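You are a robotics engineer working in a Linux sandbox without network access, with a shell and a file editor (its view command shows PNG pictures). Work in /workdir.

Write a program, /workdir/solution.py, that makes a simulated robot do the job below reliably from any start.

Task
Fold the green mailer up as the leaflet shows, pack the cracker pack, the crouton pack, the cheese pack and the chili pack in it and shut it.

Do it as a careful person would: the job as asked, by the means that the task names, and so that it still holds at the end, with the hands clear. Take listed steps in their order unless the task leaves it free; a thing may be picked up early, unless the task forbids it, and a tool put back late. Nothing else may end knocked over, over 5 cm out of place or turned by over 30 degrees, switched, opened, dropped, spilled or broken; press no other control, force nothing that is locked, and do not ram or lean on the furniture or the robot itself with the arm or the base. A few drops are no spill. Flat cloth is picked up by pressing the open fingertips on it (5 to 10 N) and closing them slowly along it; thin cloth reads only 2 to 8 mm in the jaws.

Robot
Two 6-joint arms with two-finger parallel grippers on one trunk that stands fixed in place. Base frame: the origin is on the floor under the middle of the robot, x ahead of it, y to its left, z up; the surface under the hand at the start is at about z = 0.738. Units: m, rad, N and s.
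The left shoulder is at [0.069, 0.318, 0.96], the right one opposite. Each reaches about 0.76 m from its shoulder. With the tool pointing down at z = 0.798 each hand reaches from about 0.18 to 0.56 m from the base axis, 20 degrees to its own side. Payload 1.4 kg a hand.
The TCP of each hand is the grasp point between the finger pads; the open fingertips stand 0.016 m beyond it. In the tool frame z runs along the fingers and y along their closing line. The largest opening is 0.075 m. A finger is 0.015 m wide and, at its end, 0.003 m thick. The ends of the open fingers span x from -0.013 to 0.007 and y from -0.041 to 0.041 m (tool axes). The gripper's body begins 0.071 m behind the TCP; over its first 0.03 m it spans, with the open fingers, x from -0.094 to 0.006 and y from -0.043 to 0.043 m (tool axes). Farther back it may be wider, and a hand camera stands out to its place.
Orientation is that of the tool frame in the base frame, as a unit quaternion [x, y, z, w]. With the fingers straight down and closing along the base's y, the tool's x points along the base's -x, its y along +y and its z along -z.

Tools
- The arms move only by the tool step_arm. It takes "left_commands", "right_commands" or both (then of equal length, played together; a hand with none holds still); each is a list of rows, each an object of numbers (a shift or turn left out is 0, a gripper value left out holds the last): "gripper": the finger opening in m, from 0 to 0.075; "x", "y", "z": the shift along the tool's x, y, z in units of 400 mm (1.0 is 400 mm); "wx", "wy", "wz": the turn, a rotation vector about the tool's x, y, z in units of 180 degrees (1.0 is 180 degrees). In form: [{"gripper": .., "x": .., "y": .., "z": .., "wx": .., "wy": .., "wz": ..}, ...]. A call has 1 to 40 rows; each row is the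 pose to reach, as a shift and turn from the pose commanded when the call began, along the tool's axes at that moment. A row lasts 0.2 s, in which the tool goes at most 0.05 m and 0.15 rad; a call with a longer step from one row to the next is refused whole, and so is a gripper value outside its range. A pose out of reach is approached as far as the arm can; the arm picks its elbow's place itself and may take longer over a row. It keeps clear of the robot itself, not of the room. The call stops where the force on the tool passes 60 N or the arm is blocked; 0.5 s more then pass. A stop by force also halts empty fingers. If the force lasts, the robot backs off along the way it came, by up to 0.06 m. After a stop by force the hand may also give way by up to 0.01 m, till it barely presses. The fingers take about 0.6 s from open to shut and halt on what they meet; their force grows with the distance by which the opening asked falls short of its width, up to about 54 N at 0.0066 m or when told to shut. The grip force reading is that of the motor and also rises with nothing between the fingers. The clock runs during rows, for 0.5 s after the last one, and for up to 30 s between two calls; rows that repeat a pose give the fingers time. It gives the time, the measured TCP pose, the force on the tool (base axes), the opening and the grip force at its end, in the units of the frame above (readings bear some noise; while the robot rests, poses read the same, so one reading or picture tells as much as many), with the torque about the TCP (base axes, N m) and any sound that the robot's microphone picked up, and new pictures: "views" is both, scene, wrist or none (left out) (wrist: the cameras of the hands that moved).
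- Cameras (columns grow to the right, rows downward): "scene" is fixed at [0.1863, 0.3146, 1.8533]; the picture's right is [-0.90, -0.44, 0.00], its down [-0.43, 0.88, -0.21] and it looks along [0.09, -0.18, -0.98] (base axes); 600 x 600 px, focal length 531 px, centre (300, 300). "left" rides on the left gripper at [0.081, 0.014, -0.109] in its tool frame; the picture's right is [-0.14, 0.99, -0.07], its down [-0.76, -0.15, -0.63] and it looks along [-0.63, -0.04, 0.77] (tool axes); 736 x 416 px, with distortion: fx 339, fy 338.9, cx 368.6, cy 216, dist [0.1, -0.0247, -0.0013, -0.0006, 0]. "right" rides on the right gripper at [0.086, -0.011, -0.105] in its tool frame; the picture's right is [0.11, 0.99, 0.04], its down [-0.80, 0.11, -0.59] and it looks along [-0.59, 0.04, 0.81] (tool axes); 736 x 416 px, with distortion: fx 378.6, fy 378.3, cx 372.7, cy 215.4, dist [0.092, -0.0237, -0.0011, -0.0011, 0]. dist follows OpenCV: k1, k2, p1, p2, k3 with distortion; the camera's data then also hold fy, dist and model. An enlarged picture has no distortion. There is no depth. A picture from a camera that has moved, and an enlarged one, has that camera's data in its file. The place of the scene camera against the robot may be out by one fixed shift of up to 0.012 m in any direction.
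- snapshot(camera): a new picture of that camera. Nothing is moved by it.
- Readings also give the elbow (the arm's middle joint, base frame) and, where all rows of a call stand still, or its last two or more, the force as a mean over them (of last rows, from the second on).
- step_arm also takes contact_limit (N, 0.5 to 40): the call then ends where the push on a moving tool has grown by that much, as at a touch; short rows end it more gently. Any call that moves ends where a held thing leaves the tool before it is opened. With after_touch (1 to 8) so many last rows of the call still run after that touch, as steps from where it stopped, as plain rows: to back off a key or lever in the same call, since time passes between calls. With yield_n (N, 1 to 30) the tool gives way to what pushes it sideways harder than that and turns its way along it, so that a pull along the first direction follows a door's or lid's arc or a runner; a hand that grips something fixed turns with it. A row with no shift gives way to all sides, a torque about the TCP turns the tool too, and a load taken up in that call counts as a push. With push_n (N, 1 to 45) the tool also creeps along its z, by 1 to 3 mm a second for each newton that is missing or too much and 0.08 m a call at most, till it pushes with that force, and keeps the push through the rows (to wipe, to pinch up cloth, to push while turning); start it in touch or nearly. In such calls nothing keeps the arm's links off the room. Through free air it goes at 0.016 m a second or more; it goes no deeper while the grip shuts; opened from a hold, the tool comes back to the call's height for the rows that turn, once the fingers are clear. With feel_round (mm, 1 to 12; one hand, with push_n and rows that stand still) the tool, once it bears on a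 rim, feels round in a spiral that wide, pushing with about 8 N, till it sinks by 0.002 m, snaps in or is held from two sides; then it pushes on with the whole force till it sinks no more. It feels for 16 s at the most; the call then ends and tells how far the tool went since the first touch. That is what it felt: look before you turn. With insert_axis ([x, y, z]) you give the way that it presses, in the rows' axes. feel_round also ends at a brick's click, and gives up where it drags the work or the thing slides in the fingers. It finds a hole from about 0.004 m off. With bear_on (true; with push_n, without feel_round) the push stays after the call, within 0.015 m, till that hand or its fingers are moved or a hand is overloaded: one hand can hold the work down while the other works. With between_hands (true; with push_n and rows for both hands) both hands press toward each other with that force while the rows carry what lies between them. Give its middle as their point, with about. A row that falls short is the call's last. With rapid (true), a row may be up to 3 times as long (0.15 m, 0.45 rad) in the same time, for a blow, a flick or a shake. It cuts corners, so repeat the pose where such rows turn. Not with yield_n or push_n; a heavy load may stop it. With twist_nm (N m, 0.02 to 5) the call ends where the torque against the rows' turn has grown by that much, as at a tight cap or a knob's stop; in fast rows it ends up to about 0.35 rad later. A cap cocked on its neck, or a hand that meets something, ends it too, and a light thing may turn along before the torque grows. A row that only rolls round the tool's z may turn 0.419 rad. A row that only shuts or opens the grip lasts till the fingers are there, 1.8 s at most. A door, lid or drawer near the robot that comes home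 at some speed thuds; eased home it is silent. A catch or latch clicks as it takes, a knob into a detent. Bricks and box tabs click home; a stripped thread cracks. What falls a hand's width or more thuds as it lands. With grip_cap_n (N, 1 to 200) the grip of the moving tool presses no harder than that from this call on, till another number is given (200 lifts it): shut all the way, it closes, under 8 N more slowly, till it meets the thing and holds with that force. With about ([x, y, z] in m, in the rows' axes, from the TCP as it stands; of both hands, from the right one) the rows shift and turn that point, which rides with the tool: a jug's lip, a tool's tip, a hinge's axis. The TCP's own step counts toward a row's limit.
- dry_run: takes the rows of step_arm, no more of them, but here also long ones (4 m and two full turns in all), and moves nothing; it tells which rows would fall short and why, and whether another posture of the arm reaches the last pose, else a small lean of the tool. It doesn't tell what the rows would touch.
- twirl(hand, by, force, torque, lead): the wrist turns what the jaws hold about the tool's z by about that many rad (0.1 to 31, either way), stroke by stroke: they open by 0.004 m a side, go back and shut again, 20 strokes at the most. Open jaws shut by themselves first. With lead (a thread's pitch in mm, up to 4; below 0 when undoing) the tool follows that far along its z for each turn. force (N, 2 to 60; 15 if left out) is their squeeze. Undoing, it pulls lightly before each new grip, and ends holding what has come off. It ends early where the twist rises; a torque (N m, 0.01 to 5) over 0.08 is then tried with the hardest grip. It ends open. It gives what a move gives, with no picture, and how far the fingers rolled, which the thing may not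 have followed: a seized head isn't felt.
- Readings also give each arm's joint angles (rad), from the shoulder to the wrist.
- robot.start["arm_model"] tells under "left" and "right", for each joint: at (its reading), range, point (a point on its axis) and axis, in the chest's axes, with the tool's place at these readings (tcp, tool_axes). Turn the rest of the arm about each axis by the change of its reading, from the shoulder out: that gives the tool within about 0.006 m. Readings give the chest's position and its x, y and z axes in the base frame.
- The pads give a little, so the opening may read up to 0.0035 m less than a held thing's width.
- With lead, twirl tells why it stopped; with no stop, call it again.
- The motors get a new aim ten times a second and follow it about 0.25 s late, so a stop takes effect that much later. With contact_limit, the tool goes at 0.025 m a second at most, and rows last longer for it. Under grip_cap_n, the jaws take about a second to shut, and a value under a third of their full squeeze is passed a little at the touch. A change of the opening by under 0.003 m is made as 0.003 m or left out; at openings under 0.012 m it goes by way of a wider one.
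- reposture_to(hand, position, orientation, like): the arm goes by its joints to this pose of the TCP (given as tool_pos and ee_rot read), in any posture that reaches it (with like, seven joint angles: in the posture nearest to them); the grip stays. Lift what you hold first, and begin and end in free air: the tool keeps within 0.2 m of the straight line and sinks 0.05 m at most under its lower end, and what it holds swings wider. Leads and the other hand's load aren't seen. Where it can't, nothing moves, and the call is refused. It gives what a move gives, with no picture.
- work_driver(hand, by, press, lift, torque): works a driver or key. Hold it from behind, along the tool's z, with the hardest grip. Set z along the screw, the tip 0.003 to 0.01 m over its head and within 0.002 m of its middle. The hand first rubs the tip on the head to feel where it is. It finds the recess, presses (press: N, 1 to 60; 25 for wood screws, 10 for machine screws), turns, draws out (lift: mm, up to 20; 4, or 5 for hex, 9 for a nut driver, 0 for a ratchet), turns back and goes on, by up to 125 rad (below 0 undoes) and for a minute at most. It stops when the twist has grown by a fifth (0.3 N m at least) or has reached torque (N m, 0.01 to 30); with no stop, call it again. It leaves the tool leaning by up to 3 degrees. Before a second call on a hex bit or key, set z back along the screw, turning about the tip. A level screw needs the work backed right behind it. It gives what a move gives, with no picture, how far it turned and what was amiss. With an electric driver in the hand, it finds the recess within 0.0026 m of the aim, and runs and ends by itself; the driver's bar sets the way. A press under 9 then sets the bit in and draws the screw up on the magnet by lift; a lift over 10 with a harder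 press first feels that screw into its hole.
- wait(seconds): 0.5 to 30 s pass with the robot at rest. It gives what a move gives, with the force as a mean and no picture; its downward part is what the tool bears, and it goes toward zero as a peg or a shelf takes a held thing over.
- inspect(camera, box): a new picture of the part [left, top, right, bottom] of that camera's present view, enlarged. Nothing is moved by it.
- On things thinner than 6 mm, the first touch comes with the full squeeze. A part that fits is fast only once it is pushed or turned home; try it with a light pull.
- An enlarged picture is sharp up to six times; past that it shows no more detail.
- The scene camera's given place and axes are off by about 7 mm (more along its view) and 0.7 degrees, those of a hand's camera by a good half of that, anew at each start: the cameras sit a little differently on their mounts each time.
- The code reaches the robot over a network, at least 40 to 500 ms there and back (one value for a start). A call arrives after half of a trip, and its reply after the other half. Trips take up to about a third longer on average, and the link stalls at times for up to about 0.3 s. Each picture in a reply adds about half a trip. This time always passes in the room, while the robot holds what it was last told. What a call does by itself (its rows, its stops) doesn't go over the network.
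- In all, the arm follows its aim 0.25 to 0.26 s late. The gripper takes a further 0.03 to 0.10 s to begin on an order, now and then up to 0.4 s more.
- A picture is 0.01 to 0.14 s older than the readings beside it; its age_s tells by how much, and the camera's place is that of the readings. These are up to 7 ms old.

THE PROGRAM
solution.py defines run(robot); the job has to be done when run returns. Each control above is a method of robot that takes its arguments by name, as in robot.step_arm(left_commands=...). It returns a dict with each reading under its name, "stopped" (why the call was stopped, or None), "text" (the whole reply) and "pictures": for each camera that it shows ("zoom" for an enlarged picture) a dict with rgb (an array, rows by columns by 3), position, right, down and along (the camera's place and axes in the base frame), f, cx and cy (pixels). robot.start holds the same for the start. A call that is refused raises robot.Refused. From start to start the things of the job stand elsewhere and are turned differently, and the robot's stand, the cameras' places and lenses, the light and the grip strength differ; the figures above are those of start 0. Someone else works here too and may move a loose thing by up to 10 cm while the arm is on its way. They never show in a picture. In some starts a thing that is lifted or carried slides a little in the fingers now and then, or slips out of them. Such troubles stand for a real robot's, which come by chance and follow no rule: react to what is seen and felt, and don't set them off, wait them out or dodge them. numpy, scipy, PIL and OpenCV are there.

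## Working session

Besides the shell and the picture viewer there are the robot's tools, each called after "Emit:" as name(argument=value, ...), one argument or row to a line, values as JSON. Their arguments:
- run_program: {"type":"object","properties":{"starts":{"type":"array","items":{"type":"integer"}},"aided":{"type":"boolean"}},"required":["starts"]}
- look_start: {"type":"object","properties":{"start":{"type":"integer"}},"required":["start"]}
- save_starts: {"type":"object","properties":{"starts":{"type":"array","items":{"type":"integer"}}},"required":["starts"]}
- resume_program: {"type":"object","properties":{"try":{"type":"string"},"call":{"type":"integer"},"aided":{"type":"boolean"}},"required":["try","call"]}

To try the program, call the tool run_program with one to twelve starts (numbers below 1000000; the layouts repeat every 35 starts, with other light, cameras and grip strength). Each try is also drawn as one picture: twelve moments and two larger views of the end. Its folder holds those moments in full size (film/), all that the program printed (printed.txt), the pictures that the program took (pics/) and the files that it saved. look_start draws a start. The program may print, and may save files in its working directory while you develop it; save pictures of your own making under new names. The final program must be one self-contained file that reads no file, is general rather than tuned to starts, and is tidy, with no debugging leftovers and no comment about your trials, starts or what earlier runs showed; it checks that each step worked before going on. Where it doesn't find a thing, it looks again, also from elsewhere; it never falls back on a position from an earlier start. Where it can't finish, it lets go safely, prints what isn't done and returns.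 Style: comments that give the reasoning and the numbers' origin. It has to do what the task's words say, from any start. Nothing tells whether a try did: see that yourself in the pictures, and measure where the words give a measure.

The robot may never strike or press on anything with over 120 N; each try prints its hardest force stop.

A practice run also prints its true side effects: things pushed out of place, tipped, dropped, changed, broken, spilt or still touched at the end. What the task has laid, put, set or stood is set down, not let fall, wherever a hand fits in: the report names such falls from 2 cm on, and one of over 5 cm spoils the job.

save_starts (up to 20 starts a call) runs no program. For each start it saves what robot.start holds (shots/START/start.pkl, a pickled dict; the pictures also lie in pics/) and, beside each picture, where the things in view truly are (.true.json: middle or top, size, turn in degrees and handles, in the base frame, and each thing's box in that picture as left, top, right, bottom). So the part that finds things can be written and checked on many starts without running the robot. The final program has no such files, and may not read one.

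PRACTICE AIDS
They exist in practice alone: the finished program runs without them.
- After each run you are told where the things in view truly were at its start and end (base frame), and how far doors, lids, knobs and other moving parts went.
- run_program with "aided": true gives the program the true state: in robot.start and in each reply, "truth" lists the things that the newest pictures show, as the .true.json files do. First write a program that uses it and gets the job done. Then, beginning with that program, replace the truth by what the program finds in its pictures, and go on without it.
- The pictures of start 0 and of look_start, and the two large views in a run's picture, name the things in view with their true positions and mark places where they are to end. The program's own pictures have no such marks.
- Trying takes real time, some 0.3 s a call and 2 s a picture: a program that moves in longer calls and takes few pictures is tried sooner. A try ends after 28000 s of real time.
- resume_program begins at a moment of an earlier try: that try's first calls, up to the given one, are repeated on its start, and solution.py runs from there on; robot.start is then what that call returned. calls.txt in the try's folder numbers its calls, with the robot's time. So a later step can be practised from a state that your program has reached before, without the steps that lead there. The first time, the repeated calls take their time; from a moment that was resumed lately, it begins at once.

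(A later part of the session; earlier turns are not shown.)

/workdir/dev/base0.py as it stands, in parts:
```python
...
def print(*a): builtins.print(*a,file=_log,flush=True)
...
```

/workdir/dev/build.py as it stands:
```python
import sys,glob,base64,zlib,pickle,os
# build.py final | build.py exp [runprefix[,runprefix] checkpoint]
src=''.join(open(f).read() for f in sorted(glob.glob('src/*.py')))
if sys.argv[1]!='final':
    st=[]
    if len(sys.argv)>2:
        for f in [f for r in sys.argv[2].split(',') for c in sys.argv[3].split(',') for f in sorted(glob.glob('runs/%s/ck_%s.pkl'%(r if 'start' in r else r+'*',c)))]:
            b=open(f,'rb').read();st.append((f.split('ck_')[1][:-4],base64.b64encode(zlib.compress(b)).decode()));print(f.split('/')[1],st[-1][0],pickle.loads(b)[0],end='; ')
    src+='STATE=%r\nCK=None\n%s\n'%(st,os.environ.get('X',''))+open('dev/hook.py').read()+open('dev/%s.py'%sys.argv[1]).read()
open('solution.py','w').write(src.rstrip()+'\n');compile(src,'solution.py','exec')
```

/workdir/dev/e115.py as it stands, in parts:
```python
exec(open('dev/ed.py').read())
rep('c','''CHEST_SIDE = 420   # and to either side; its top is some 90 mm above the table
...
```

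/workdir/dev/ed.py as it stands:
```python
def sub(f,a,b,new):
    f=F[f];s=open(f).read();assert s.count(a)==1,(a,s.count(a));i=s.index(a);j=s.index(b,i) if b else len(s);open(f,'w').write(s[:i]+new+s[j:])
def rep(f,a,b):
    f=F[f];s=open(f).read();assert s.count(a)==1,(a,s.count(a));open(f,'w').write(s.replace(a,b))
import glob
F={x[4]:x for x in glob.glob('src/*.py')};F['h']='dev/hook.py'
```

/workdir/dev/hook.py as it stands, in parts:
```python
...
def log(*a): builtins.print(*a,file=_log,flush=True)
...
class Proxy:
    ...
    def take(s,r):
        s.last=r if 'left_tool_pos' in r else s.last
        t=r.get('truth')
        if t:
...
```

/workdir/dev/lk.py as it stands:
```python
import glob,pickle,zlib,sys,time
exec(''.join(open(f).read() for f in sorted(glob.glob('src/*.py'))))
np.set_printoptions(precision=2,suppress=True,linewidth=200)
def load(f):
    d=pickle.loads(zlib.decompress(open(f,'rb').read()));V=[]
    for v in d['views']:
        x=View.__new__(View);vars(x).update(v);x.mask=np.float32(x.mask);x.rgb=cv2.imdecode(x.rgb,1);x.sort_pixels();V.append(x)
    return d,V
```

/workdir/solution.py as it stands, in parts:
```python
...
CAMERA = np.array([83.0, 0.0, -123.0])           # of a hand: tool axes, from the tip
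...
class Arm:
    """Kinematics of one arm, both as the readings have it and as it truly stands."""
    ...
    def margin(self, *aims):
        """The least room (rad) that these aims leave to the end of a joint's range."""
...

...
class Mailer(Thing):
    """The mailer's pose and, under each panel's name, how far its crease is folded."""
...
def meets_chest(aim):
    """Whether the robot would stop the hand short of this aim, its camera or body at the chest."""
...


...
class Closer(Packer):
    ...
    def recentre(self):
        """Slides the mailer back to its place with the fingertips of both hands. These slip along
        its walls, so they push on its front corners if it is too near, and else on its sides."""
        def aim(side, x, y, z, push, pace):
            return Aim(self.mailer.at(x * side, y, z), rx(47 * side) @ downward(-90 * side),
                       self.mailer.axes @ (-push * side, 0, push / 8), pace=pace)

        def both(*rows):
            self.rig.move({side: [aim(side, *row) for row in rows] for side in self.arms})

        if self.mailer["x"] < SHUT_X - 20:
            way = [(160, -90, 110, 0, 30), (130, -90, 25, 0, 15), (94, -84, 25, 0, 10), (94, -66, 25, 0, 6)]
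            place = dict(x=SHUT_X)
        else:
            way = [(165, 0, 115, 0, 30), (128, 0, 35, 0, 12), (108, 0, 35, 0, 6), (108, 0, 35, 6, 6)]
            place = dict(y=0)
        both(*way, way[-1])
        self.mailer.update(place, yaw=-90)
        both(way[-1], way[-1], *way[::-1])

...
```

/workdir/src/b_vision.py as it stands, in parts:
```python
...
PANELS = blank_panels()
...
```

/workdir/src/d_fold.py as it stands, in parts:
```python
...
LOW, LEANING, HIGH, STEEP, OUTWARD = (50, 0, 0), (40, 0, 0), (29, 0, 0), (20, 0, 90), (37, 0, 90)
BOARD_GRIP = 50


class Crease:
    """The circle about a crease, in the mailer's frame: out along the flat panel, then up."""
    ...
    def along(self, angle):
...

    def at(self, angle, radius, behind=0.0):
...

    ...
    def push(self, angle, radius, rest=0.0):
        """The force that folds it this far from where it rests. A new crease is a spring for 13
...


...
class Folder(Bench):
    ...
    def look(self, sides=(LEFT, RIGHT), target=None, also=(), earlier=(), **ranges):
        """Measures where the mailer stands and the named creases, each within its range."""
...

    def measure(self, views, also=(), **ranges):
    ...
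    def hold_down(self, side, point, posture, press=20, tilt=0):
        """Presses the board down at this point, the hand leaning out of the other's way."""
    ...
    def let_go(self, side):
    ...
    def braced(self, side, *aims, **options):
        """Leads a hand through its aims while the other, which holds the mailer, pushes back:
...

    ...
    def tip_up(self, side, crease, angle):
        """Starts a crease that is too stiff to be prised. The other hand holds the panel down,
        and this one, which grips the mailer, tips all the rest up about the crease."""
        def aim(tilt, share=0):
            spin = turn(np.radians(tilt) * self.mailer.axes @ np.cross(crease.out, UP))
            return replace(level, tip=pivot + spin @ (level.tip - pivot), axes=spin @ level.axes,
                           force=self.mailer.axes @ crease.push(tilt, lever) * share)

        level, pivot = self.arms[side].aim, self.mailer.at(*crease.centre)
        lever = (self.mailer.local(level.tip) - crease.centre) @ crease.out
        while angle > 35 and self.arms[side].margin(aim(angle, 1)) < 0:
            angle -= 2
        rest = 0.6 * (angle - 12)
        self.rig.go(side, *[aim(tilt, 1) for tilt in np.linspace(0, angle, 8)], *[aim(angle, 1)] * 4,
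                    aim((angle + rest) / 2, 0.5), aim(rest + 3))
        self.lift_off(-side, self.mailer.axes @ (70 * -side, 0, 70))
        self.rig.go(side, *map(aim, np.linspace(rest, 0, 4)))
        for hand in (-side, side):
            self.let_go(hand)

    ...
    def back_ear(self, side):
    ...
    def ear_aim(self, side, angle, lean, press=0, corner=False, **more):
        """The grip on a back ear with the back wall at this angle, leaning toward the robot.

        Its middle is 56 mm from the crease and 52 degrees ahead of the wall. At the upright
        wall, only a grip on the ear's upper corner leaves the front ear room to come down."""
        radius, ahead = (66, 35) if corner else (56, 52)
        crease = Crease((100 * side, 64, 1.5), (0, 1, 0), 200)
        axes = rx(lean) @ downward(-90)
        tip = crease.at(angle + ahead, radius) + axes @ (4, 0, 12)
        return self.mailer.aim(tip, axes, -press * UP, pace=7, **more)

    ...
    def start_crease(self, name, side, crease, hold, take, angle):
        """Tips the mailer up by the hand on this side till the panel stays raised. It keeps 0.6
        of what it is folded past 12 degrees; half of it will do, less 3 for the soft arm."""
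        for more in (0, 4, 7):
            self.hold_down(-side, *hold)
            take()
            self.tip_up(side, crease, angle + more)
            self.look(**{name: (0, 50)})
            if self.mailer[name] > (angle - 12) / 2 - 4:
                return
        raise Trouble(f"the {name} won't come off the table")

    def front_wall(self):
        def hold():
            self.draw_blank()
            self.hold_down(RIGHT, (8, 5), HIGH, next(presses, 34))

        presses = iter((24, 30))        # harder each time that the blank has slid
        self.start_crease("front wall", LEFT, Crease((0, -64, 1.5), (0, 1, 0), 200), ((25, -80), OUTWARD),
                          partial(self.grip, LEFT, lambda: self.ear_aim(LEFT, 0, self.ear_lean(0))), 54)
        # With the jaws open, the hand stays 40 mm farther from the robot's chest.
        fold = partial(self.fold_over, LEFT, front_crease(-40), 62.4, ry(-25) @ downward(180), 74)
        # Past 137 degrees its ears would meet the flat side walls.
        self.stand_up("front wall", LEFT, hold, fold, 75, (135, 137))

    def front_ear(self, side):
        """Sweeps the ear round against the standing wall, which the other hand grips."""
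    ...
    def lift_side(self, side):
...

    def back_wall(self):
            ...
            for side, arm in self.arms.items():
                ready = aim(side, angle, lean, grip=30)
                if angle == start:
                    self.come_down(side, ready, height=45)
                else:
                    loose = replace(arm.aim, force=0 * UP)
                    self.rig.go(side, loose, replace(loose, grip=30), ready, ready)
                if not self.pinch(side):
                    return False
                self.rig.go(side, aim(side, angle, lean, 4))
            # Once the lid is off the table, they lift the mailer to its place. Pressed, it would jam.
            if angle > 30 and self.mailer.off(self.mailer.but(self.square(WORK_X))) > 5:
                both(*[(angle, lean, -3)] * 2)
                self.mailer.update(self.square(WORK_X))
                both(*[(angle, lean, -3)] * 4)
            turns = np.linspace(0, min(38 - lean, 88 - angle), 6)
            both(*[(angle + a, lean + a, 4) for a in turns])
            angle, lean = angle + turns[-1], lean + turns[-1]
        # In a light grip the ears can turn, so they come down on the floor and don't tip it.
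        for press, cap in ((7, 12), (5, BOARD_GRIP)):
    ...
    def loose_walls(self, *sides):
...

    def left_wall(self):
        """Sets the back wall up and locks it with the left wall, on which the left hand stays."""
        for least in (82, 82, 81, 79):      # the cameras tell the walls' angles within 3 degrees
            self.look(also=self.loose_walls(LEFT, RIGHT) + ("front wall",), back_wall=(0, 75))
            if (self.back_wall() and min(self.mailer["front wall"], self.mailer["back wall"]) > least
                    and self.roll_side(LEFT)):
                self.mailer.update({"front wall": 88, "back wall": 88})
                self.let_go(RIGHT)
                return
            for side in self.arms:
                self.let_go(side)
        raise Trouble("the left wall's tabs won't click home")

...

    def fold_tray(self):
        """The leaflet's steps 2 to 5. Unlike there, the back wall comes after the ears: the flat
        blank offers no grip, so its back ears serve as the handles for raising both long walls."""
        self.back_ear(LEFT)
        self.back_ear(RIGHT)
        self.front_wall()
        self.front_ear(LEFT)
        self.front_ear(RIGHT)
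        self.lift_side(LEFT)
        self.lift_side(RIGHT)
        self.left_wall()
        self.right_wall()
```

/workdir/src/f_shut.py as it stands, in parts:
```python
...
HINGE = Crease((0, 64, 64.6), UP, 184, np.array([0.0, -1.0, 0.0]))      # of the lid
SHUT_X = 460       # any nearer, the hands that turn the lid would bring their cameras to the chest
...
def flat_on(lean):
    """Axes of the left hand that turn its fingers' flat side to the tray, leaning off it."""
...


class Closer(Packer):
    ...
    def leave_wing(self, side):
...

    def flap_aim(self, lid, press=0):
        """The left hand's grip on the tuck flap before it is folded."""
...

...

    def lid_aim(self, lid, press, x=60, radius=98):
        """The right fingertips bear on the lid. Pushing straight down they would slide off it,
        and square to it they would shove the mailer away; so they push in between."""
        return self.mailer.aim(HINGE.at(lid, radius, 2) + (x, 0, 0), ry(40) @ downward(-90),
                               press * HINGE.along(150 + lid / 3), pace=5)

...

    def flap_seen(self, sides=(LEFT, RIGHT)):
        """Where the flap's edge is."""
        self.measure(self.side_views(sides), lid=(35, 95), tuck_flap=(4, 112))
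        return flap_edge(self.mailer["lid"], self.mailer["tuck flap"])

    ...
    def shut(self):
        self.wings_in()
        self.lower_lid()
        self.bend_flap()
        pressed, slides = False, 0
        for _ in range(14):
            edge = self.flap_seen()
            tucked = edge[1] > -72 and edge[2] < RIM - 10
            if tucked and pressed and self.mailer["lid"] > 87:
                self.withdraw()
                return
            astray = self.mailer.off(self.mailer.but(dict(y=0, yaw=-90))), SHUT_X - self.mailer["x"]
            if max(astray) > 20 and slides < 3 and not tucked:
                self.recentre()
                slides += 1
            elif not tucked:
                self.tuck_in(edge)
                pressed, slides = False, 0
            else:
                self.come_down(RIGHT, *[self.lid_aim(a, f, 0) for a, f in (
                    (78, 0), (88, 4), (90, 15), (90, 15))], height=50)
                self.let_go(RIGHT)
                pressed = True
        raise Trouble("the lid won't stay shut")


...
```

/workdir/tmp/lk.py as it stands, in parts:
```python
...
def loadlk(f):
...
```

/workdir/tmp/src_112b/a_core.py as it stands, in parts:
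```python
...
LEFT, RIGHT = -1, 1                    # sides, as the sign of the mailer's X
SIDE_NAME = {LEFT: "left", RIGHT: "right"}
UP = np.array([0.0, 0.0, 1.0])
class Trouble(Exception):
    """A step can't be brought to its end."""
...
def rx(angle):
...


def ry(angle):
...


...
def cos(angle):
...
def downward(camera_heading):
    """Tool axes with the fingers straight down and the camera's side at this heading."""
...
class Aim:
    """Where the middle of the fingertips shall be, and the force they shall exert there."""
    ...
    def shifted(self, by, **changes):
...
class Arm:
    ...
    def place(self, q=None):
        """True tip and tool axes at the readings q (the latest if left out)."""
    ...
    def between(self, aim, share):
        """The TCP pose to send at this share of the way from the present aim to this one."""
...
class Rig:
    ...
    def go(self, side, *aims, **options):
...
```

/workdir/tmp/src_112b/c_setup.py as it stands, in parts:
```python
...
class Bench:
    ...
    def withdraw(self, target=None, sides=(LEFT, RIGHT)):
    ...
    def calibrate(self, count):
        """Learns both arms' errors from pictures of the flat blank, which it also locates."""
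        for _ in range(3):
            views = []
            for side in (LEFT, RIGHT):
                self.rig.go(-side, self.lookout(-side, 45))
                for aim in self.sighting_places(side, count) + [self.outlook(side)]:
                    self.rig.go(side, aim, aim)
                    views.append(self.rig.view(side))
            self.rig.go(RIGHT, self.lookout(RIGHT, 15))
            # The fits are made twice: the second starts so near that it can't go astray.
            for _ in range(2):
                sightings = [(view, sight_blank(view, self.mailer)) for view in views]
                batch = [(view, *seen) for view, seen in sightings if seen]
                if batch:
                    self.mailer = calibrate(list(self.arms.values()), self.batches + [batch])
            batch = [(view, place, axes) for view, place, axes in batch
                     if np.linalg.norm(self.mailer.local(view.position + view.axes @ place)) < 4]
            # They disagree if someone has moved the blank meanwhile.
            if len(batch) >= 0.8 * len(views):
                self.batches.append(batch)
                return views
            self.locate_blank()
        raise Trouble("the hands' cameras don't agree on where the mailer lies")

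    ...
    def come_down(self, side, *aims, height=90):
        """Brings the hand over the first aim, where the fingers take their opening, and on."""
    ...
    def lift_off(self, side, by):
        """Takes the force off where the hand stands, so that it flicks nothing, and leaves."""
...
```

```bash
cd /workdir && cp -r src tmp/src_113 && python3 - <<'E'
exec(open('dev/ed.py').read())
rep('d','''        self.rig.go(side, *map(aim, np.linspace(rest, 0, 4)))
''','''        if self.arms[side].width > 0.8:     # else it has slipped out, and the hand would land on it
            self.rig.go(side, *map(aim, np.linspace(rest, 0, 4)))
''')
rep('d','''        crease = Crease((100 * side, 64, 1.5), (0, 1, 0), 200)
        axes = rx(lean) @ downward(-90)
''','''        stands = self.mailer[SIDE_NAME[side] + " back ear"]
        flare = 50 * cos(stands) * (stands < 80)        # the open jaws take in up to 10 degrees
        crease = Crease(((100 + flare) * side, 64, 1.5), (0, 1, 0), 200)
        axes = rx(lean) @ downward(-90)
''')
rep('d','''                    return False
                self.rig.go(side, aim(side, angle, lean, 4))
''','''                    return False
                self.mailer[SIDE_NAME[side] + " back ear"] = 90
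                self.rig.go(side, aim(side, angle, lean, 4))
''')
rep('d','BOARD_GRIP = 50\n','BOARD_GRIP = 50\nBACK_EARS = ("left back ear", "right back ear")\n')
sub('d','        for more in (0, 4, 7):','    def front_wall(self):','''        extras = [7, 4, 0]
        while self.mailer[name] < (angle - 12) / 2 - 4:
            if not extras:
                raise Trouble(f"the {name} won't come off the table")
            self.hold_down(-side, *hold)
            take()
            self.tip_up(side, crease, angle + extras.pop())
            self.look(also=BACK_EARS, **{name: (0, 50)})

''')
rep('d','''            self.look(also=self.loose_walls(LEFT, RIGHT) + ("front wall",), back_wall=(0, 75))
''','''            self.look(also=self.loose_walls(LEFT, RIGHT) + BACK_EARS + ("front wall",), back_wall=(0, 75))
''')
rep('d','''        self.back_ear(LEFT)
        self.back_ear(RIGHT)
        self.front_wall()
        self.front_ear(LEFT)
        self.front_ear(RIGHT)
        self.lift_side(LEFT)
        self.lift_side(RIGHT)
''','''        for side in (LEFT, RIGHT):
            self.insist(self.back_ear, side)
        self.insist(self.front_wall)
        for fold, side in product((self.front_ear, self.lift_side), (LEFT, RIGHT)):
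            self.insist(fold, side)
''')
rep('d','''    def fold_tray(self):''','''    def insist(self, fold, *side):
        """Makes a fold. If it fails, all the folded creases are measured anew for a second go."""
        try:
            fold(*side)
        except Trouble:
            for hand in self.arms:
                self.let_go(hand)
            views = self.look()
            for name in [name for name in PANELS if self.mailer[name] > 5] * 2:
                self.measure(views, **{name: (0, 110)})
            fold(*side)

    def fold_tray(self):''')

sub('f','    def lid_aim(self','    def flap_seen(self','''    def lid_aim(self, lid, press, x=60, radius=98, side=RIGHT):
        """The fingertips bear on the lid. Pushing straight down they would slide off it, and
        square to it they would shove the mailer away; so they push in between."""
        return self.mailer.aim(HINGE.at(lid, radius, 2) + (x * side, 0, 0), ry(40 * side) @ downward(-90),
                               press * HINGE.along(150 + lid / 3), pace=5)

    def touch_lid(self):
        self.come_down(RIGHT, *[self.lid_aim(self.mailer["lid"] - 2, f) for f in (0, 3, 3)], height=75)

    def lower_lid(self):
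        """Half open, the lid is too steep to be pressed on. So the left hand draws it down by
        its flap, and only then hands it over to the right fingertips."""
        self.leave_wing(RIGHT)
        self.rig.go(LEFT, *[self.flap_aim(lid, 3) for lid in np.linspace(self.mailer["lid"], 70, 4)])
        self.look([RIGHT], lid=(50, 85))
        self.touch_lid()
        loose = Aim(*self.arms[LEFT].place(), pace=10)
        self.rig.go(LEFT, loose, replace(loose, grip=50), loose.shifted(-52 * loose.axes[:, 2], grip=50),
                    loose.shifted(self.mailer.axes @ (-100, -45, 60), grip=50, pace=25))

    def bend_flap(self):
        """The left hand bends the flap down over the front wall, which breaks its crease. That
        levers the lid's front up, so the right hand holds the lid down near its hinge."""
        def aim(angle, share=1.3):      # an unbroken crease takes more than it yields at
            return self.mailer.aim(edge.at(angle, 38, 4), flat_on(10), share * edge.push(angle, 38), pace=6)

        edge, hold = Crease((35, -65.5, 64), (0, -1, 0), 175, -UP), partial(self.lid_aim, radius=40)
        self.rig.go(RIGHT, *[self.lid_aim(a, 4) for a in np.linspace(self.mailer["lid"], 88, 4)],
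                    *[self.lid_aim(90, 9)] * 2)
        self.look([LEFT], lid=(60, 92))
        # The left fingertips keep the lid down while the right ones go there.
        self.come_down(LEFT, *[self.lid_aim(90, f, side=LEFT) for f in (0, 3, 7)], height=50)
        self.lift_off(RIGHT, 25 * UP)
        self.come_down(RIGHT, *[hold(90, f) for f in (0, 3, 20, 20)], height=25)
        self.let_go(LEFT)
        self.look([LEFT], lid=(40, 92))
        if self.mailer["lid"] > 78:
            self.come_down(LEFT, aim(-18), height=60)
            self.braced(LEFT, *map(aim, np.linspace(0, 60, 6)), aim(60), aim(60))
            self.braced(LEFT, aim(40, 0.4), aim(0))
            self.rig.go(LEFT, aim(-18).shifted(self.mailer.axes @ (-80, -40, 70), pace=20))
            self.withdraw(sides=[LEFT])
            self.rig.go(RIGHT, hold(85, 5), hold(65, 1), hold(35, 0))
        self.let_go(RIGHT)

''')
rep('f','''            elif not tucked:
''','''            elif self.mailer["x"] > SHUT_X + 100:       # any more tries would shove it into the leaflet
                break
            elif self.mailer["tuck flap"] < 9:          # a broken crease keeps about 20 degrees
                self.touch_lid()
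                self.bend_flap()
                slides = 0
            elif not tucked:
''')
rep('f','tuck_flap=(4, 112)','tuck_flap=(-2, 112)')
E
python3 - <<'E'
import glob,re
o=[]
for f in sorted(glob.glob('/workdir/runs/1*/log.txt')):
    L=open(f).read().split('\n')
    i=[k for k,l in enumerate(L) if 'bend_flap' in l]
    if not i: continue
    b=[x for x in L[i[0]:] if x.startswith('LOOK')][:1]
    if b: o.append(re.search(r' l=(\S+)',b[0])[1])
print(sorted(o,key=lambda s:int(s.split('/')[1]))[:20])
E
awk 'length>108' src/*.py; python3 dev/build.py full 113_start99 packed
```

```text
['57/61', '88/91', '88/91', '88/91', '88/92', '88/92', '88/92', '88/92', '88/92', '88/92', '88/92', '88/92', '88/92', '88/92', '88/92', '88/92', '88/92', '88/92', '88/92', '88/92']
113_start99 packed 808; 
```

Emit:
resume_program(
  try="113_start99",
  call=808,
  aided=true,
)

```text
start 99: the program ran to its end; ended at 2176 s after 159 calls; force stops 0; side effects: none; picture: runs/114_start99/film.png
truly, at the start (base frame, m): green mailer middle [0.533, 0.031, 0.742], turned 56.0 degrees; cracker pack middle [0.389, 0.439, 0.749], turned 42.0 degrees; green mailer inside top [0.53, 0.034, 0.743], turned 56.0 degrees; crouton pack middle [0.521, 0.481, 0.749], turned -28.0 degrees; cheese pack middle [0.684, -0.099, 0.748], turned -176.0 degrees; chili pack middle [0.641, -0.298, 0.748], turned -63.0 degrees; green mailer tuck flap middle [0.302, 0.19, 0.742], turned to -0.0 degrees (shut 90.0, open 0.0); green mailer lid middle [0.377, 0.139, 0.742], turned to -0.0 degrees (shut 90.0, open 0.0); green mailer right lid wing middle [0.441, 0.235, 0.742], turned to 0.0 degrees (shut 90.0, open 0.0); green mailer left lid wing middle [0.311, 0.044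, 0.742], turned to 0.0 degrees (shut 90.0, open 0.0); green mailer back wall middle [0.454, 0.085, 0.742], turned to -0.0 degrees (shut 90.0, open 0.0); green mailer right back ear middle [0.528, 0.191, 0.742], turned to 0.0 degrees (shut 90.0, open 0.0); green mailer left back ear middle [0.383, -0.021, 0.742], turned to 0.0 degrees (shut 90.0, open 0.0); green mailer left inner wall middle [0.418, -0.137, 0.742], turned to 0.0 degrees (shut 90.0, open 0.0); green mailer right outer wall middle [0.61, 0.143, 0.742], turned to 0.0 degrees (shut 90.0, open 0.0); green mailer right wall top middle [0.629, 0.171, 0.742], turned to 0.0 degrees (shut 90.0, open 0.0)
truly, at the end (base frame, m): green mailer middle [0.481, -0.001, 0.742], turned -104.0 degrees; green mailer right wall top middle [0.457, -0.098, 0.804], turned to 94.2 degrees (shut 90.0, open 0.0); green mailer right outer wall middle [0.456, -0.101, 0.773], turned to 89.6 degrees (shut 90.0, open 0.0); green mailer right lid wing middle [0.459, -0.091, 0.779], turned to 88.6 degrees (shut 90.0, open 0.0); green mailer right inner wall middle [0.458, -0.095, 0.773], turned to 85.5 degrees (shut 90.0, open 0.0); green mailer left wall top middle [0.506, 0.096, 0.805], turned to 90.5 degrees (shut 90.0, open 0.0); green mailer front wall middle [0.419, 0.015, 0.773], turned to 89.4 degrees (shut 90.0, open 0.0); green mailer tuck flap middle [0.422, 0.014, 0.772], turned to 88.4 degrees (shut 90.0, open 0.0); green mailer left lid wing middle [0.504, 0.089, 0.779], turned to 89.0 degrees (shut 90.0, open 0.0); green mailer left outer wall middle [0.507, 0.099, 0.773], turned to 89.6 degrees (shut 90.0, open 0.0); green mailer left inner wall middle [0.505, 0.093, 0.774], turned to 88.8 degrees (shut 90.0,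 open 0.0); green mailer lid middle [0.482, -0.001, 0.802], turned to 91.2 degrees (shut 90.0, open 0.0); green mailer back wall middle [0.543, -0.016, 0.773], turned to 90.9 degrees (shut 90.0, open 0.0)
truly, parts that move: green mailer tuck flap turns from 90 (shut) to 0 (open) degrees: -0 at the start, -10.7 to 115.3 on the way, 88.4 at the end; green mailer lid turns from 90 (shut) to 0 (open) degrees: -0 at the start, -2.5 to 91.2 on the way, 91.2 at the end; green mailer right lid wing turns from 90 (shut) to 0 (open) degrees: 0 at the start, 0 to 93.9 on the way, 88.6 at the end; green mailer left lid wing turns from 90 (shut) to 0 (open) degrees: 0 at the start, -0.1 to 97.5 on the way, 89 at the end; green mailer back wall turns from 90 (shut) to 0 (open) degrees: -0 at the start, -0.6 to 91.3 on the way, 90.9 at the end; green mailer right back ear turns from 90 (shut) to 0 (open) degrees: 0 at the start, 0 to 160.2 on the way, 89.6 at the end; green mailer left back ear turns from 90 (shut) to 0 (open) degrees: 0 at the start, 0 to 163.1 on the way, 89.6 at the end; green mailer left inner wall turns from 90 (shut) to 0 (open) degrees: 0 at the start, -1.5 to 107.3 on the way, 88.8 at the end
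```

```bash
cd /workdir; grep -v -E 'jaws|set_down|^REAL|withdraw|settle|come_down' runs/114_start99/log.txt | sed -n '/lower_lid/,$p' | sed 's/ [lr]lw=[0-9?/]*//g' | cut -c1-130 | head -70
```

```text
 #849 lower_lid:4 l tip[-45 -78 124] off[0 1 3] w2 F[-0.4 -1.7 -1.6] d(-3 3 0) fw=90 lfe=90 liw=89 low=90 lwt=90 l=67 rwt=90 tf=-5
LOOK 1.4s #851 t=1874 est(469.2 4.4 -89.5) d(-2.2 -4.4 1.5 -0.5) tilt0 fw=90/88 bw=?/88 l=67/70 tf=-5/0 lfe=90/90 lbe=90/90 low=90
 #856 touch_lid:1 r tip[60 -26 102] off[0 1 -1] w0 F[-0.4 -0.2 -3.4] d(4 -2 -0) fw=90 l=69 rbe=90 rfe=90 riw=89 row=90 rwt=90 tf=-
 #857 lower_lid:8 l tip[-137 -128 180] off[2 1 -1] w50 F[-1.2 -2.9 0.6] d(4 -3 -0) bw=91 fw=90 l=69 rbe=90 rfe=90 riw=89 row=90 rw
 #858 bend_flap:7 r tip[62 -33 67] off[2 1 0] w0 F[-1.3 0.2 -10.5] d(5 -4 -0) bw=91 fw=90 l=88 rbe=90 rfe=90 riw=89 row=90 rwt=90
LOOK 0.3s #860 t=1897 est(464.9 -3.0 -91.3) d(0.1 2.0 1.5 1.3) tilt0 fw=90/88 bw=91/88 l=88/91 lfe=?/90 lbe=?/90 low=?/90 lwt=?/90
 #866 bend_flap:11 l tip[-61 -33 67] off[-1 1 1] w0 F[0.6 -0.1 -7.9] d(-2 0 1) lfe=90 liw=89 low=90 lwt=90 rfe=90 riw=89 row=90 rw
 #873 bend_flap:13 r tip[62 25 64] off[2 1 -3] w0 F[-0.7 -0.1 -20.5] d(-2 0 1) lfe=90 liw=89 low=90 lwt=90 rbe=90 riw=89 row=90 rw
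LOOK 0.3s #877 t=1933 est(465.8 -4.6 -91.0) d(-0.8 3.6 1.5 1.0) tilt0 fw=90/88 bw=91/88 l=88/92 lfe=?/90 lbe=?/90 low=?/90 lwt=?/9
 #880 bend_flap:17 l tip[34 -100 80] off[-1 1 1] w0 F[0.1 -0.2 -0. ] d(-4 -1 1) bw=91 fw=90 l=88 rbe=90 rfe=90 riw=89 row=90 rwt=9
 #881 bend_flap:18 l tip[43 -88 47] off[8 0 14] w0 F[2.6 8.7 -9. ] d(-4 -1 1) bw=91 fw=91 l=87 rbe=90 rfe=90 riw=89 row=90 rwt=90 
 #882 bend_flap:19 l tip[35 -104 66] off[0 -1 -2] w0 F[-0.2 0. 0.1] d(-4 -1 1) bw=91 fw=91 l=88 rbe=90 rfe=90 riw=89 row=90 rwt=90
 #883 bend_flap:20 l tip[-42 -140 148] off[3 0 -2] w0 F[-1.3 -0.7 2.3] d(-4 -1 1) bw=91 fw=91 l=88 rbe=90 rfe=90 riw=89 row=90 rwt
 #885 bend_flap:22 r tip[62 43 101] off[2 0 2] w0 F[-0.4 -0.3 -0.2] d(-1 -2 1) bw=91 fw=91 l=61 rbe=90 rfe=90 riw=89 row=90 rwt=90
 #888 side_views:6 l tip[-200 -78 150] off[0 2 0] w75 F[0.1 -0. -0.3] d(-1 -2 1) lfe=90 liw=89 low=90 lwt=90 rfe=90 riw=89 row=90 
LOOK 2.2s #890 t=1970 est(463.8 -4.1 -90.9) d(0.2 0.1 1.5 0.9) tilt0 fw=?/88 bw=?/88 l=?/65 tf=?/17 lfe=90/90 lbe=?/90 low=90/90 l
 #891 tuck_in:2 r tip[146 0 118] off[2 0 -2] w0 F[-0.3 -0.1 0.1] d(-0 0 1) lwt=90 l=61 rbe=90 rfe=90 riw=89 row=90 rwt=90 tf=20
 #894 tuck_in:3 r tip[103 1 63] off[4 1 -3] w0 F[-0.8 -0.4 -25.2] d(-0 0 1) bw=91 fw=91 l=61 rbe=90 rfe=90 riw=89 row=90 rwt=92 tf
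 #900 shoehorn:7 l tip[70 -128 113] off[2 0 4] w0 F[1.1 0.6 -2.1] d(-0 0 1) bw=91 fw=91 l=61 rbe=90 rfe=90 riw=88 row=90 rwt=92 tf
 #901 shoehorn:11 l tip[67 -82 89] off[5 -4 7] w0 F[1. 5.7 -2.3] d(-0 2 -0) bw=86 fw=91 l=59 rbe=90 rfe=90 riw=88 row=90 rwt=92 tf
 #902 shoehorn:14 l tip[59 -44 90] off[14 6 12] w0 F[-1.3 3.2 -0.6] d(-2 11 -5) bw=86 fw=91 l=48 rbe=90 rfe=90 riw=87 row=90 rwt=9
 #903 shoehorn:19 l tip[52 -49 56] off[7 6 8] w0 F[0. 0.3 -2.5] d(-2 11 -5) bw=88 fw=89 l=56 rbe=90 rfe=90 riw=87 row=90 rwt=93 tf
 #908 tuck_in:12 r tip[68 8 106] off[1 37 9] w0 F[-0.8 -5. -9.3] d(-2 11 -6) bw=90 fw=89 l=59 rbe=90 rfe=90 riw=87 row=90 rwt=92 t
 #909 tuck_in:19 l tip[50 -56 52] off[-2 -7 -4] w0 F[1.3 1.8 -1.2] d(-1 2 -8) bw=91 fw=89 l=61 rbe=90 rfe=90 riw=87 row=90 rwt=92 
 #910 tuck_in:22 l tip[-15 -109 156] off[3 0 0] w0 F[-0.4 -0.1 0.4] d(-6 -20 -13) bw=90 fw=89 l=47 rbe=90 rfe=90 riw=87 row=90 rwt
 #913 side_views:6 l tip[-198 -81 151] off[2 -1 1] w75 F[-0.5 -0.2 1.9] d(-7 -24 -15) lfe=90 low=90 lwt=90 rbe=90 rfe=90 riw=87 ro
LOOK 2.2s #915 t=2036 est(440.3 1.9 -106.3) d(-0.3 1.1 1.5 0.3) tilt0 fw=?/88 bw=?/88 l=?/51 tf=?/59 lfe=90/90 lbe=?/90 low=90/90 
 #916 both:1 l tip[-107 3 37] off[1 3 2] w0 F[5.8 -0.1 0.3] d(-1 -1 0) lbe=90 lfe=90 liw=89 low=90 lwt=90 rbe=90 rfe=90 riw=87 row
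 #917 both:1 l tip[-169 -1 112] off[-4 -1 -3] w0 F[1.3 0.4 -1.4] d(-2 -2 -3) lfe=90 liw=89 low=90 lwt=90 rbe=90 riw=87 row=90 rwt=
 #918 side_views:6 l tip[-199 -79 152] off[1 1 2] w75 F[0.1 0.2 -1.1] d(-2 -2 -3) lfe=90 liw=89 low=90 lwt=90 rfe=90 riw=87 row=90
LOOK 2.0s #920 t=2052 est(436.2 2.5 -92.7) d(1.8 -0.5 1.5 -0.3) tilt0 fw=?/88 bw=?/88 l=?/50 tf=?/62 lfe=90/90 lbe=?/90 low=90/90 
 #921 both:1 l tip[-95 -66 25] off[-1 0 0] w0 F[0.1 -0.3 0.2] d(0 24 -0) lfe=90 liw=89 low=90 lwt=90 rfe=90 riw=87 row=90 rwt=92
 #922 both:1 l tip[-160 -93 106] off[0 -3 -4] w0 F[-1.2 -0.4 2.2] d(2 25 -2) lfe=90 liw=89 low=90 lwt=90 rfe=90 riw=87 row=90 rwt=
 #923 side_views:6 l tip[-200 -79 147] off[0 1 -3] w75 F[-0.2 -0.4 1.4] d(2 25 -2) lfe=90 liw=89 low=90 lwt=90 rfe=90 riw=87 row=9
LOOK 2.0s #925 t=2067 est(484.1 1.5 -91.7) d(0.9 -1.5 1.5 -0.3) tilt0 fw=?/88 bw=?/88 l=?/54 tf=?/62 lfe=90/90 lbe=?/90 low=90/90 
 #926 tuck_in:2 r tip[144 -2 119] off[0 -2 -1] w0 F[0.2 -0. 0.4] d(2 1 -0) lwt=90 l=51 rbe=90 rfe=90 riw=87 row=90 rwt=92 tf=65
 #932 tuck_in:3 r tip[102 -2 61] off[3 -2 -5] w0 F[0.2 -0.4 -24.1] d(2 1 -0) bw=90 fw=89 l=51 rbe=90 rfe=90 riw=86 row=90 rwt=95 t
 #938 shoehorn:7 l tip[69 -108 101] off[1 2 3] w0 F[1.3 0.5 -2.3] d(1 1 -0) bw=90 fw=90 l=51 rbe=90 rfe=90 riw=86 row=90 rwt=95 tf
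 #939 shoehorn:11 l tip[67 -67 87] off[5 11 5] w0 F[0.9 2.2 -2.6] d(1 1 -0) bw=89 fw=90 l=49 rbe=90 rfe=90 riw=86 row=90 rwt=95 tf
 #940 shoehorn:14 l tip[55 -48 81] off[10 2 3] w0 F[-1. 2.3 -0.7] d(1 1 -0) bw=88 fw=90 l=47 rbe=90 rfe=90 riw=86 row=90 rwt=95 tf
 #941 shoehorn:19 l tip[52 -51 54] off[7 4 6] w0 F[1.2 2.2 -4.5] d(1 1 -0) bw=88 fw=89 l=60 rbe=90 rfe=90 riw=86 row=90 rwt=95 tf=
 #948 tuck_in:12 r tip[67 -9 101] off[0 20 4] w0 F[-0.1 -3.3 -7.8] d(1 2 -2) bw=90 fw=89 l=65 rbe=90 rfe=90 riw=86 row=90 rwt=94 t
 #949 tuck_in:19 l tip[50 -54 52] off[0 -2 0] w0 F[1.8 2.1 -2.6] d(1 2 -3) bw=90 fw=88 l=67 rbe=90 rfe=90 riw=86 row=90 rwt=94 tf=
 #950 tuck_in:22 l tip[-19 -112 153] off[0 1 1] w0 F[0.6 0.6 -1.1] d(11 0 -10) bw=90 fw=89 l=80 rbe=90 rfe=90 riw=86 row=90 rwt=94
 #951 tuck_in:26 r tip[73 -18 64] off[5 -1 -3] w0 F[-1.4 0.1 -9.4] d(9 -4 -12) bw=91 fw=89 l=91 rbe=90 rfe=90 riw=86 row=90 rwt=94
 #954 side_views:6 l tip[-198 -82 154] off[2 -2 4] w75 F[0. 0.5 -0.5] d(7 -4 -12) lfe=90 low=90 lwt=90 rbe=90 rfe=90 riw=86 row=90
LOOK 2.2s #956 t=2141 est(480.4 -5.2 -104.0) d(-0.4 0.2 1.5 0.0) tilt0 fw=?/88 bw=?/88 l=?/95 tf=?/88 lfe=90/90 lbe=?/90 low=90/90
 #960 shut:25 r tip[4 -38 60] off[4 -4 -6] w0 F[0.5 -0.2 -14.1] d(-3 -0 0) bw=91 fw=89 l=91 rbe=90 rfe=90 riw=86 row=90 rwt=94 tf=
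 #963 side_views:6 l tip[-200 -80 152] off[0 0 2] w75 F[0.2 0.2 -0.6] d(-4 -0 0) lfe=90 liw=89 low=90 lwt=90 rfe=90 riw=86 row=90 
LOOK 1.9s #965 t=2168 est(481.3 -0.5 -104.4) d(-0.3 -0.5 1.5 0.4) tilt0 fw=?/88 bw=?/88 l=?/95 tf=?/88 lfe=90/90 lbe=?/90 low=90/9
CK shut #967 t=2176 est(481.3 -0.5 -104.4) d(-0.3 -0.5 1.5 0.4) tilt0 fw=89/88 bw=?/88 l=?/95 tf=88/88 lfe=90/90 lbe=?/90 low=?/90
real 1050 cpu 21 MB 146
```

```bash
cd /workdir && python3 - <<'E'
exec(open('dev/ed.py').read())
rep('f','rx(47 * side) @ downward(-90 * side),','rx(lean * side) @ downward(-90 * side),')
rep('f','''            way = [(160, -90, 110, 0, 30), (130, -90, 25, 0, 15), (94, -84, 25, 0, 10), (94, -66, 25, 0, 6)]
            place = dict(x=SHUT_X)
''','''            way = [(160, -90, 110, 0, 30), (130, -90, 48, 0, 15), (97, -84, 48, 0, 10), (97, -68, 48, 0, 6)]
            place, lean = dict(x=SHUT_X - 5), 55        # which keeps the hands' rails off the lid
''')
rep('f','            place = dict(y=0)\n','            place, lean = dict(y=0), 47\n')
E
cat > tmp/t77.py <<'E'
from lk import *
for side in (LEFT,RIGHT):
    a=Arm(side)
    for x in (390,430,460):
        m=Mailer(x=x,z=738,yaw=-90)
        A=[Aim(m.at(X*side,y,z),rx(55*side)@downward(-90*side)) for X,y,z in ((160,-90,110),(130,-90,48),(97,-68,48))]
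        print(side,x,round(a.margin(*A),2),[meets_chest(k) for k in A],(A[-1].tip+A[-1].axes@CAMERA)[2]-738)
E
python3 tmp/t77.py; python3 dev/build.py full; python3 -m pyflakes solution.py 2>&1 | head -5
```

```text
-1 390 0.51 [np.False_, np.False_, np.False_] 50.56028199519233
-1 430 0.58 [np.False_, np.False_, np.False_] 50.56028199519233
-1 460 0.58 [np.False_, np.False_, np.False_] 50.56028199519233
1 390 0.51 [np.False_, np.False_, np.False_] 50.56028199519233
1 430 0.58 [np.False_, np.False_, np.False_] 50.56028199519233
1 460 0.58 [np.False_, np.False_, np.False_] 50.56028199519233
python3.13: No module named pyflakes
```

Emit:
run_program(
  starts=[64,169,192,178,154,155,156,158,159,176,177,181],
  aided=true,
)

```text
start 64: the program ran to its end; ended at 1915 s after 879 calls; force stops 0; side effects: none; picture: runs/115_start64/film.png
truly, at the start (base frame, m): green mailer middle [0.533, 0.031, 0.742], turned 56.0 degrees; cracker pack middle [0.389, 0.439, 0.749], turned 42.0 degrees; green mailer inside top [0.53, 0.034, 0.743], turned 56.0 degrees; crouton pack middle [0.521, 0.481, 0.749], turned -28.0 degrees; cheese pack middle [0.684, -0.099, 0.748], turned -176.0 degrees; chili pack middle [0.641, -0.298, 0.748], turned -63.0 degrees; green mailer tuck flap middle [0.302, 0.19, 0.742], turned to -0.0 degrees (shut 90.0, open 0.0); green mailer lid middle [0.377, 0.139, 0.742], turned to -0.0 degrees (shut 90.0, open 0.0); green mailer left lid wing middle [0.311, 0.044, 0.742], turned to 0.0 degrees (shut 90.0, open 0.0); green mailer right lid wing middle [0.441, 0.235, 0.742], turned to 0.0 degrees (shut 90.0, open 0.0); green mailer back wall middle [0.454, 0.085, 0.742], turned to -0.0 degrees (shut 90.0, open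 0.0); green mailer left back ear middle [0.383, -0.021, 0.742], turned to 0.0 degrees (shut 90.0, open 0.0); green mailer right back ear middle [0.528, 0.191, 0.742], turned to 0.0 degrees (shut 90.0, open 0.0); green mailer left outer wall middle [0.457, -0.08, 0.742], turned to 0.0 degrees (shut 90.0, open 0.0); green mailer left inner wall middle [0.418, -0.137, 0.742], turned to 0.0 degrees (shut 90.0, open 0.0); green mailer left wall top middle [0.437, -0.109, 0.742], turned to 0.0 degrees (shut 90.0, open 0.0)
truly, at the end (base frame, m): green mailer middle [0.455, -0.013, 0.742], turned -94.0 degrees; green mailer right wall top middle [0.449, -0.113, 0.805], turned to 90.5 degrees (shut 90.0, open 0.0); green mailer left wall top middle [0.461, 0.087, 0.805], turned to 91.1 degrees (shut 90.0, open 0.0); green mailer right lid wing middle [0.449, -0.105, 0.779], turned to 89.0 degrees (shut 90.0, open 0.0); green mailer right outer wall middle [0.448, -0.117, 0.773], turned to 89.6 degrees (shut 90.0, open 0.0); green mailer right inner wall middle [0.449, -0.109, 0.774], turned to 88.9 degrees (shut 90.0, open 0.0); green mailer left lid wing middle [0.461, 0.079, 0.779], turned to 89.0 degrees (shut 90.0, open 0.0); green mailer front wall middle [0.391, -0.009, 0.773], turned to 89.3 degrees (shut 90.0, open 0.0); green mailer left outer wall middle [0.462, 0.09, 0.773], turned to 89.6 degrees (shut 90.0, open 0.0); green mailer tuck flap middle [0.394, -0.009, 0.772], turned to 88.5 degrees (shut 90.0, open 0.0); green mailer left inner wall middle [0.461, 0.083, 0.774], turned to 88.2 degrees (shut 90.0, open 0.0); green mailer lid middle [0.455, -0.013, 0.802], turned to 91.1 degrees (shut 90.0, open 0.0); green mailer back wall middle [0.518, -0.017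, 0.773], turned to 91.0 degrees (shut 90.0, open 0.0)
truly, parts that move: green mailer tuck flap turns from 90 (shut) to 0 (open) degrees: -0 at the start, -9.6 to 112.4 on the way, 88.5 at the end; green mailer lid turns from 90 (shut) to 0 (open) degrees: -0 at the start, -2.8 to 91.1 on the way, 91.1 at the end; green mailer left lid wing turns from 90 (shut) to 0 (open) degrees: 0 at the start, 0 to 95.2 on the way, 89 at the end; green mailer right lid wing turns from 90 (shut) to 0 (open) degrees: 0 at the start, 0 to 94.7 on the way, 89 at the end; green mailer back wall turns from 90 (shut) to 0 (open) degrees: -0 at the start, -0.3 to 91.3 on the way, 91 at the end; green mailer left back ear turns from 90 (shut) to 0 (open) degrees: 0 at the start, 0 to 163.6 on the way, 89.6 at the end; green mailer right back ear turns from 90 (shut) to 0 (open) degrees: 0 at the start, 0 to 157.7 on the way, 89.6 at the end; green mailer left outer wall turns from 90 (shut) to 0 (open) degrees: 0 at the start, 0 to 90.5 on the way, 89.6 at the end

start 169: the program ran to its end; ended at 1907 s after 909 calls; force stops 0; side effects: none; picture: runs/115_start169/film.png
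truly, at the start (base frame, m): green mailer middle [0.533, 0.031, 0.742], turned 56.0 degrees; cracker pack middle [0.389, 0.439, 0.749], turned 42.0 degrees; green mailer inside top [0.53, 0.034, 0.743], turned 56.0 degrees; crouton pack middle [0.521, 0.481, 0.749], turned -28.0 degrees; cheese pack middle [0.684, -0.099, 0.748], turned -176.0 degrees; chili pack middle [0.641, -0.298, 0.748], turned -63.0 degrees; green mailer right lid wing middle [0.441, 0.235, 0.742], turned to 0.0 degrees (shut 90.0, open 0.0); green mailer tuck flap middle [0.302, 0.19, 0.742], turned to -0.0 degrees (shut 90.0, open 0.0); green mailer lid middle [0.377, 0.139, 0.742], turned to -0.0 degrees (shut 90.0, open 0.0); green mailer right back ear middle [0.528, 0.191, 0.742], turned to 0.0 degrees (shut 90.0, open 0.0); green mailer back wall middle [0.454, 0.085, 0.742], turned to -0.0 degrees (shut 90.0, open 0.0); green mailer left lid wing middle [0.311, 0.044, 0.742], turned to 0.0 degrees (shut 90.0, open 0.0); green mailer right outer wall middle [0.61, 0.143, 0.742], turned to 0.0 degrees (shut 90.0, open 0.0); green mailer right wall top middle [0.629, 0.171, 0.742], turned to 0.0 degrees (shut 90.0, open 0.0); green mailer right inner wall middle [0.649, 0.2, 0.742], turned to 0.0 degrees (shut 90.0, open 0.0); green mailer left back ear middle [0.383, -0.021, 0.742], turned to 0.0 degrees (shut 90.0, open 0.0)
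truly, at the end (base frame, m): green mailer middle [0.474, -0.004, 0.742], turned -96.0 degrees; green mailer right wall top middle [0.463, -0.104, 0.805], turned to 90.2 degrees (shut 90.0, open 0.0); green mailer left wall top middle [0.484, 0.096, 0.805], turned to 90.8 degrees (shut 90.0, open 0.0); green mailer right outer wall middle [0.462, -0.107, 0.773], turned to 89.6 degrees (shut 90.0, open 0.0); green mailer right lid wing middle [0.464, -0.096, 0.779], turned to 89.0 degrees (shut 90.0, open 0.0); green mailer right inner wall middle [0.463, -0.1, 0.774], turned to 89.2 degrees (shut 90.0, open 0.0); green mailer left lid wing middle [0.484, 0.088, 0.779], turned to 89.0 degrees (shut 90.0, open 0.0); green mailer left outer wall middle [0.485, 0.099, 0.773], turned to 89.6 degrees (shut 90.0, open 0.0); green mailer front wall middle [0.41, 0.003, 0.773], turned to 89.4 degrees (shut 90.0, open 0.0); green mailer left inner wall middle [0.484, 0.092, 0.774], turned to 88.6 degrees (shut 90.0, open 0.0); green mailer tuck flap middle [0.413, 0.003, 0.772], turned to 88.4 degrees (shut 90.0, open 0.0); green mailer lid middle [0.474, -0.004, 0.802], turned to 91.2 degrees (shut 90.0, open 0.0); green mailer back wall middle [0.537, -0.011, 0.773], turned to 90.9 degrees (shut 90.0, open 0.0)
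truly, parts that move: green mailer right lid wing turns from 90 (shut) to 0 (open) degrees: 0 at the start, -0.1 to 94.8 on the way, 89 at the end; green mailer tuck flap turns from 90 (shut) to 0 (open) degrees: -0 at the start, -8.4 to 113.3 on the way, 88.4 at the end; green mailer lid turns from 90 (shut) to 0 (open) degrees: -0 at the start, -2.3 to 91.2 on the way, 91.2 at the end; green mailer right back ear turns from 90 (shut) to 0 (open) degrees: 0 at the start, 0 to 154.6 on the way, 89.6 at the end; green mailer back wall turns from 90 (shut) to 0 (open) degrees: -0 at the start, -0.2 to 91.3 on the way, 90.9 at the end; green mailer left lid wing turns from 90 (shut) to 0 (open) degrees: 0 at the start, 0 to 95.7 on the way, 89 at the end; green mailer right outer wall turns from 90 (shut) to 0 (open) degrees: 0 at the start, 0 to 90.4 on the way, 89.6 at the end; green mailer right wall top turns from 90 (shut) to 0 (open) degrees: 0 at the start, 0 to 98.7 on the way, 90.2 at the end

start 192: the program ran to its end; ended at 2053 s after 1005 calls; force stops 0; side effects: none; picture: runs/115_start192/film.png
truly, at the start (base frame, m): green mailer middle [0.529, 0.104, 0.742], turned 45.0 degrees; cracker pack middle [0.594, -0.132, 0.749], turned -91.0 degrees; green mailer inside top [0.526, 0.107, 0.744], turned 45.0 degrees; crouton pack middle [0.719, 0.445, 0.749], turned 31.0 degrees; cheese pack middle [0.433, -0.239, 0.749], turned -99.0 degrees; chili pack middle [0.591, 0.412, 0.749], turned 70.0 degrees; green mailer left inner wall middle [0.385, -0.041, 0.742], turned to 0.0 degrees (shut 90.0, open 0.0); green mailer left wall top middle [0.409, -0.017, 0.742], turned to 0.0 degrees (shut 90.0, open 0.0); green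 mailer left back ear middle [0.371, 0.079, 0.742], turned to 0.0 degrees (shut 90.0, open 0.0); green mailer left outer wall middle [0.434, 0.008, 0.742], turned to 0.0 degrees (shut 90.0, open 0.0); green mailer left lid wing middle [0.312, 0.156, 0.742], turned to 0.0 degrees (shut 90.0, open 0.0); green mailer tuck flap middle [0.33, 0.301, 0.742], turned to -0.0 degrees (shut 90.0, open 0.0); green mailer left front ear middle [0.505, -0.054, 0.742], turned to -0.0 degrees (shut 90.0, open 0.0); wooden taster spoon middle [0.513, 0.84, 0.788], turned -95.0 degrees; green mailer right lid wing middle [0.475, 0.32, 0.742], turned to 0.0 degrees (shut 90.0, open 0.0); dome lid middle [0.562, 0.762, 0.749], turned 103.0 degrees
truly, at the end (base frame, m): green mailer middle [0.457, 0.003, 0.742], turned -92.0 degrees; green mailer right wall top middle [0.455, -0.098, 0.805], turned to 94.0 degrees (shut 90.0, open 0.0); green mailer left wall top middle [0.46, 0.103, 0.805], turned to 91.0 degrees (shut 90.0, open 0.0); green mailer right lid wing middle [0.455, -0.09, 0.779], turned to 89.0 degrees (shut 90.0, open 0.0); green mailer right outer wall middle [0.454, -0.101, 0.774], turned to 89.6 degrees (shut 90.0, open 0.0); green mailer right inner wall middle [0.455, -0.094, 0.774], turned to 85.4 degrees (shut 90.0, open 0.0); green mailer left lid wing middle [0.46, 0.095, 0.779], turned to 89.0 degrees (shut 90.0, open 0.0); green mailer left outer wall middle [0.46, 0.106, 0.774], turned to 89.6 degrees (shut 90.0, open 0.0); green mailer left inner wall middle [0.46, 0.099, 0.774], turned to 88.3 degrees (shut 90.0, open 0.0); green mailer front wall middle [0.393, 0.004, 0.773], turned to 89.2 degrees (shut 90.0, open 0.0); green mailer tuck flap middle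 [0.396, 0.004, 0.772], turned to 88.6 degrees (shut 90.0, open 0.0); green mailer lid middle [0.458, 0.003, 0.803], turned to 90.9 degrees (shut 90.0, open 0.0); green mailer back wall middle [0.521, 0.001, 0.774], turned to 91.2 degrees (shut 90.0, open 0.0)
truly, parts that move: green mailer left inner wall turns from 90 (shut) to 0 (open) degrees: 0 at the start, -1.2 to 107.7 on the way, 88.3 at the end; green mailer left wall top turns from 90 (shut) to 0 (open) degrees: 0 at the start, -1.1 to 98.3 on the way, 91 at the end; green mailer left back ear turns from 90 (shut) to 0 (open) degrees: 0 at the start, 0 to 155.9 on the way, 89.6 at the end; green mailer left outer wall turns from 90 (shut) to 0 (open) degrees: 0 at the start, -0.2 to 90.4 on the way, 89.6 at the end; green mailer left lid wing turns from 90 (shut) to 0 (open) degrees: 0 at the start, -0.6 to 94.5 on the way, 89 at the end; green mailer tuck flap turns from 90 (shut) to 0 (open) degrees: -0 at the start, -9.2 to 113.2 on the way, 88.6 at the end; green mailer left front ear turns from 90 (shut) to 0 (open) degrees: -0 at the start, -0.3 to 162.2 on the way, 89.6 at the end; green mailer right lid wing turns from 90 (shut) to 0 (open) degrees: 0 at the start, 0 to 94.8 on the way, 89 at the end

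start 178: the program ran to its end; ended at 1459 s after 867 calls; force stops 0; side effects: none; picture: runs/115_start178/film.png
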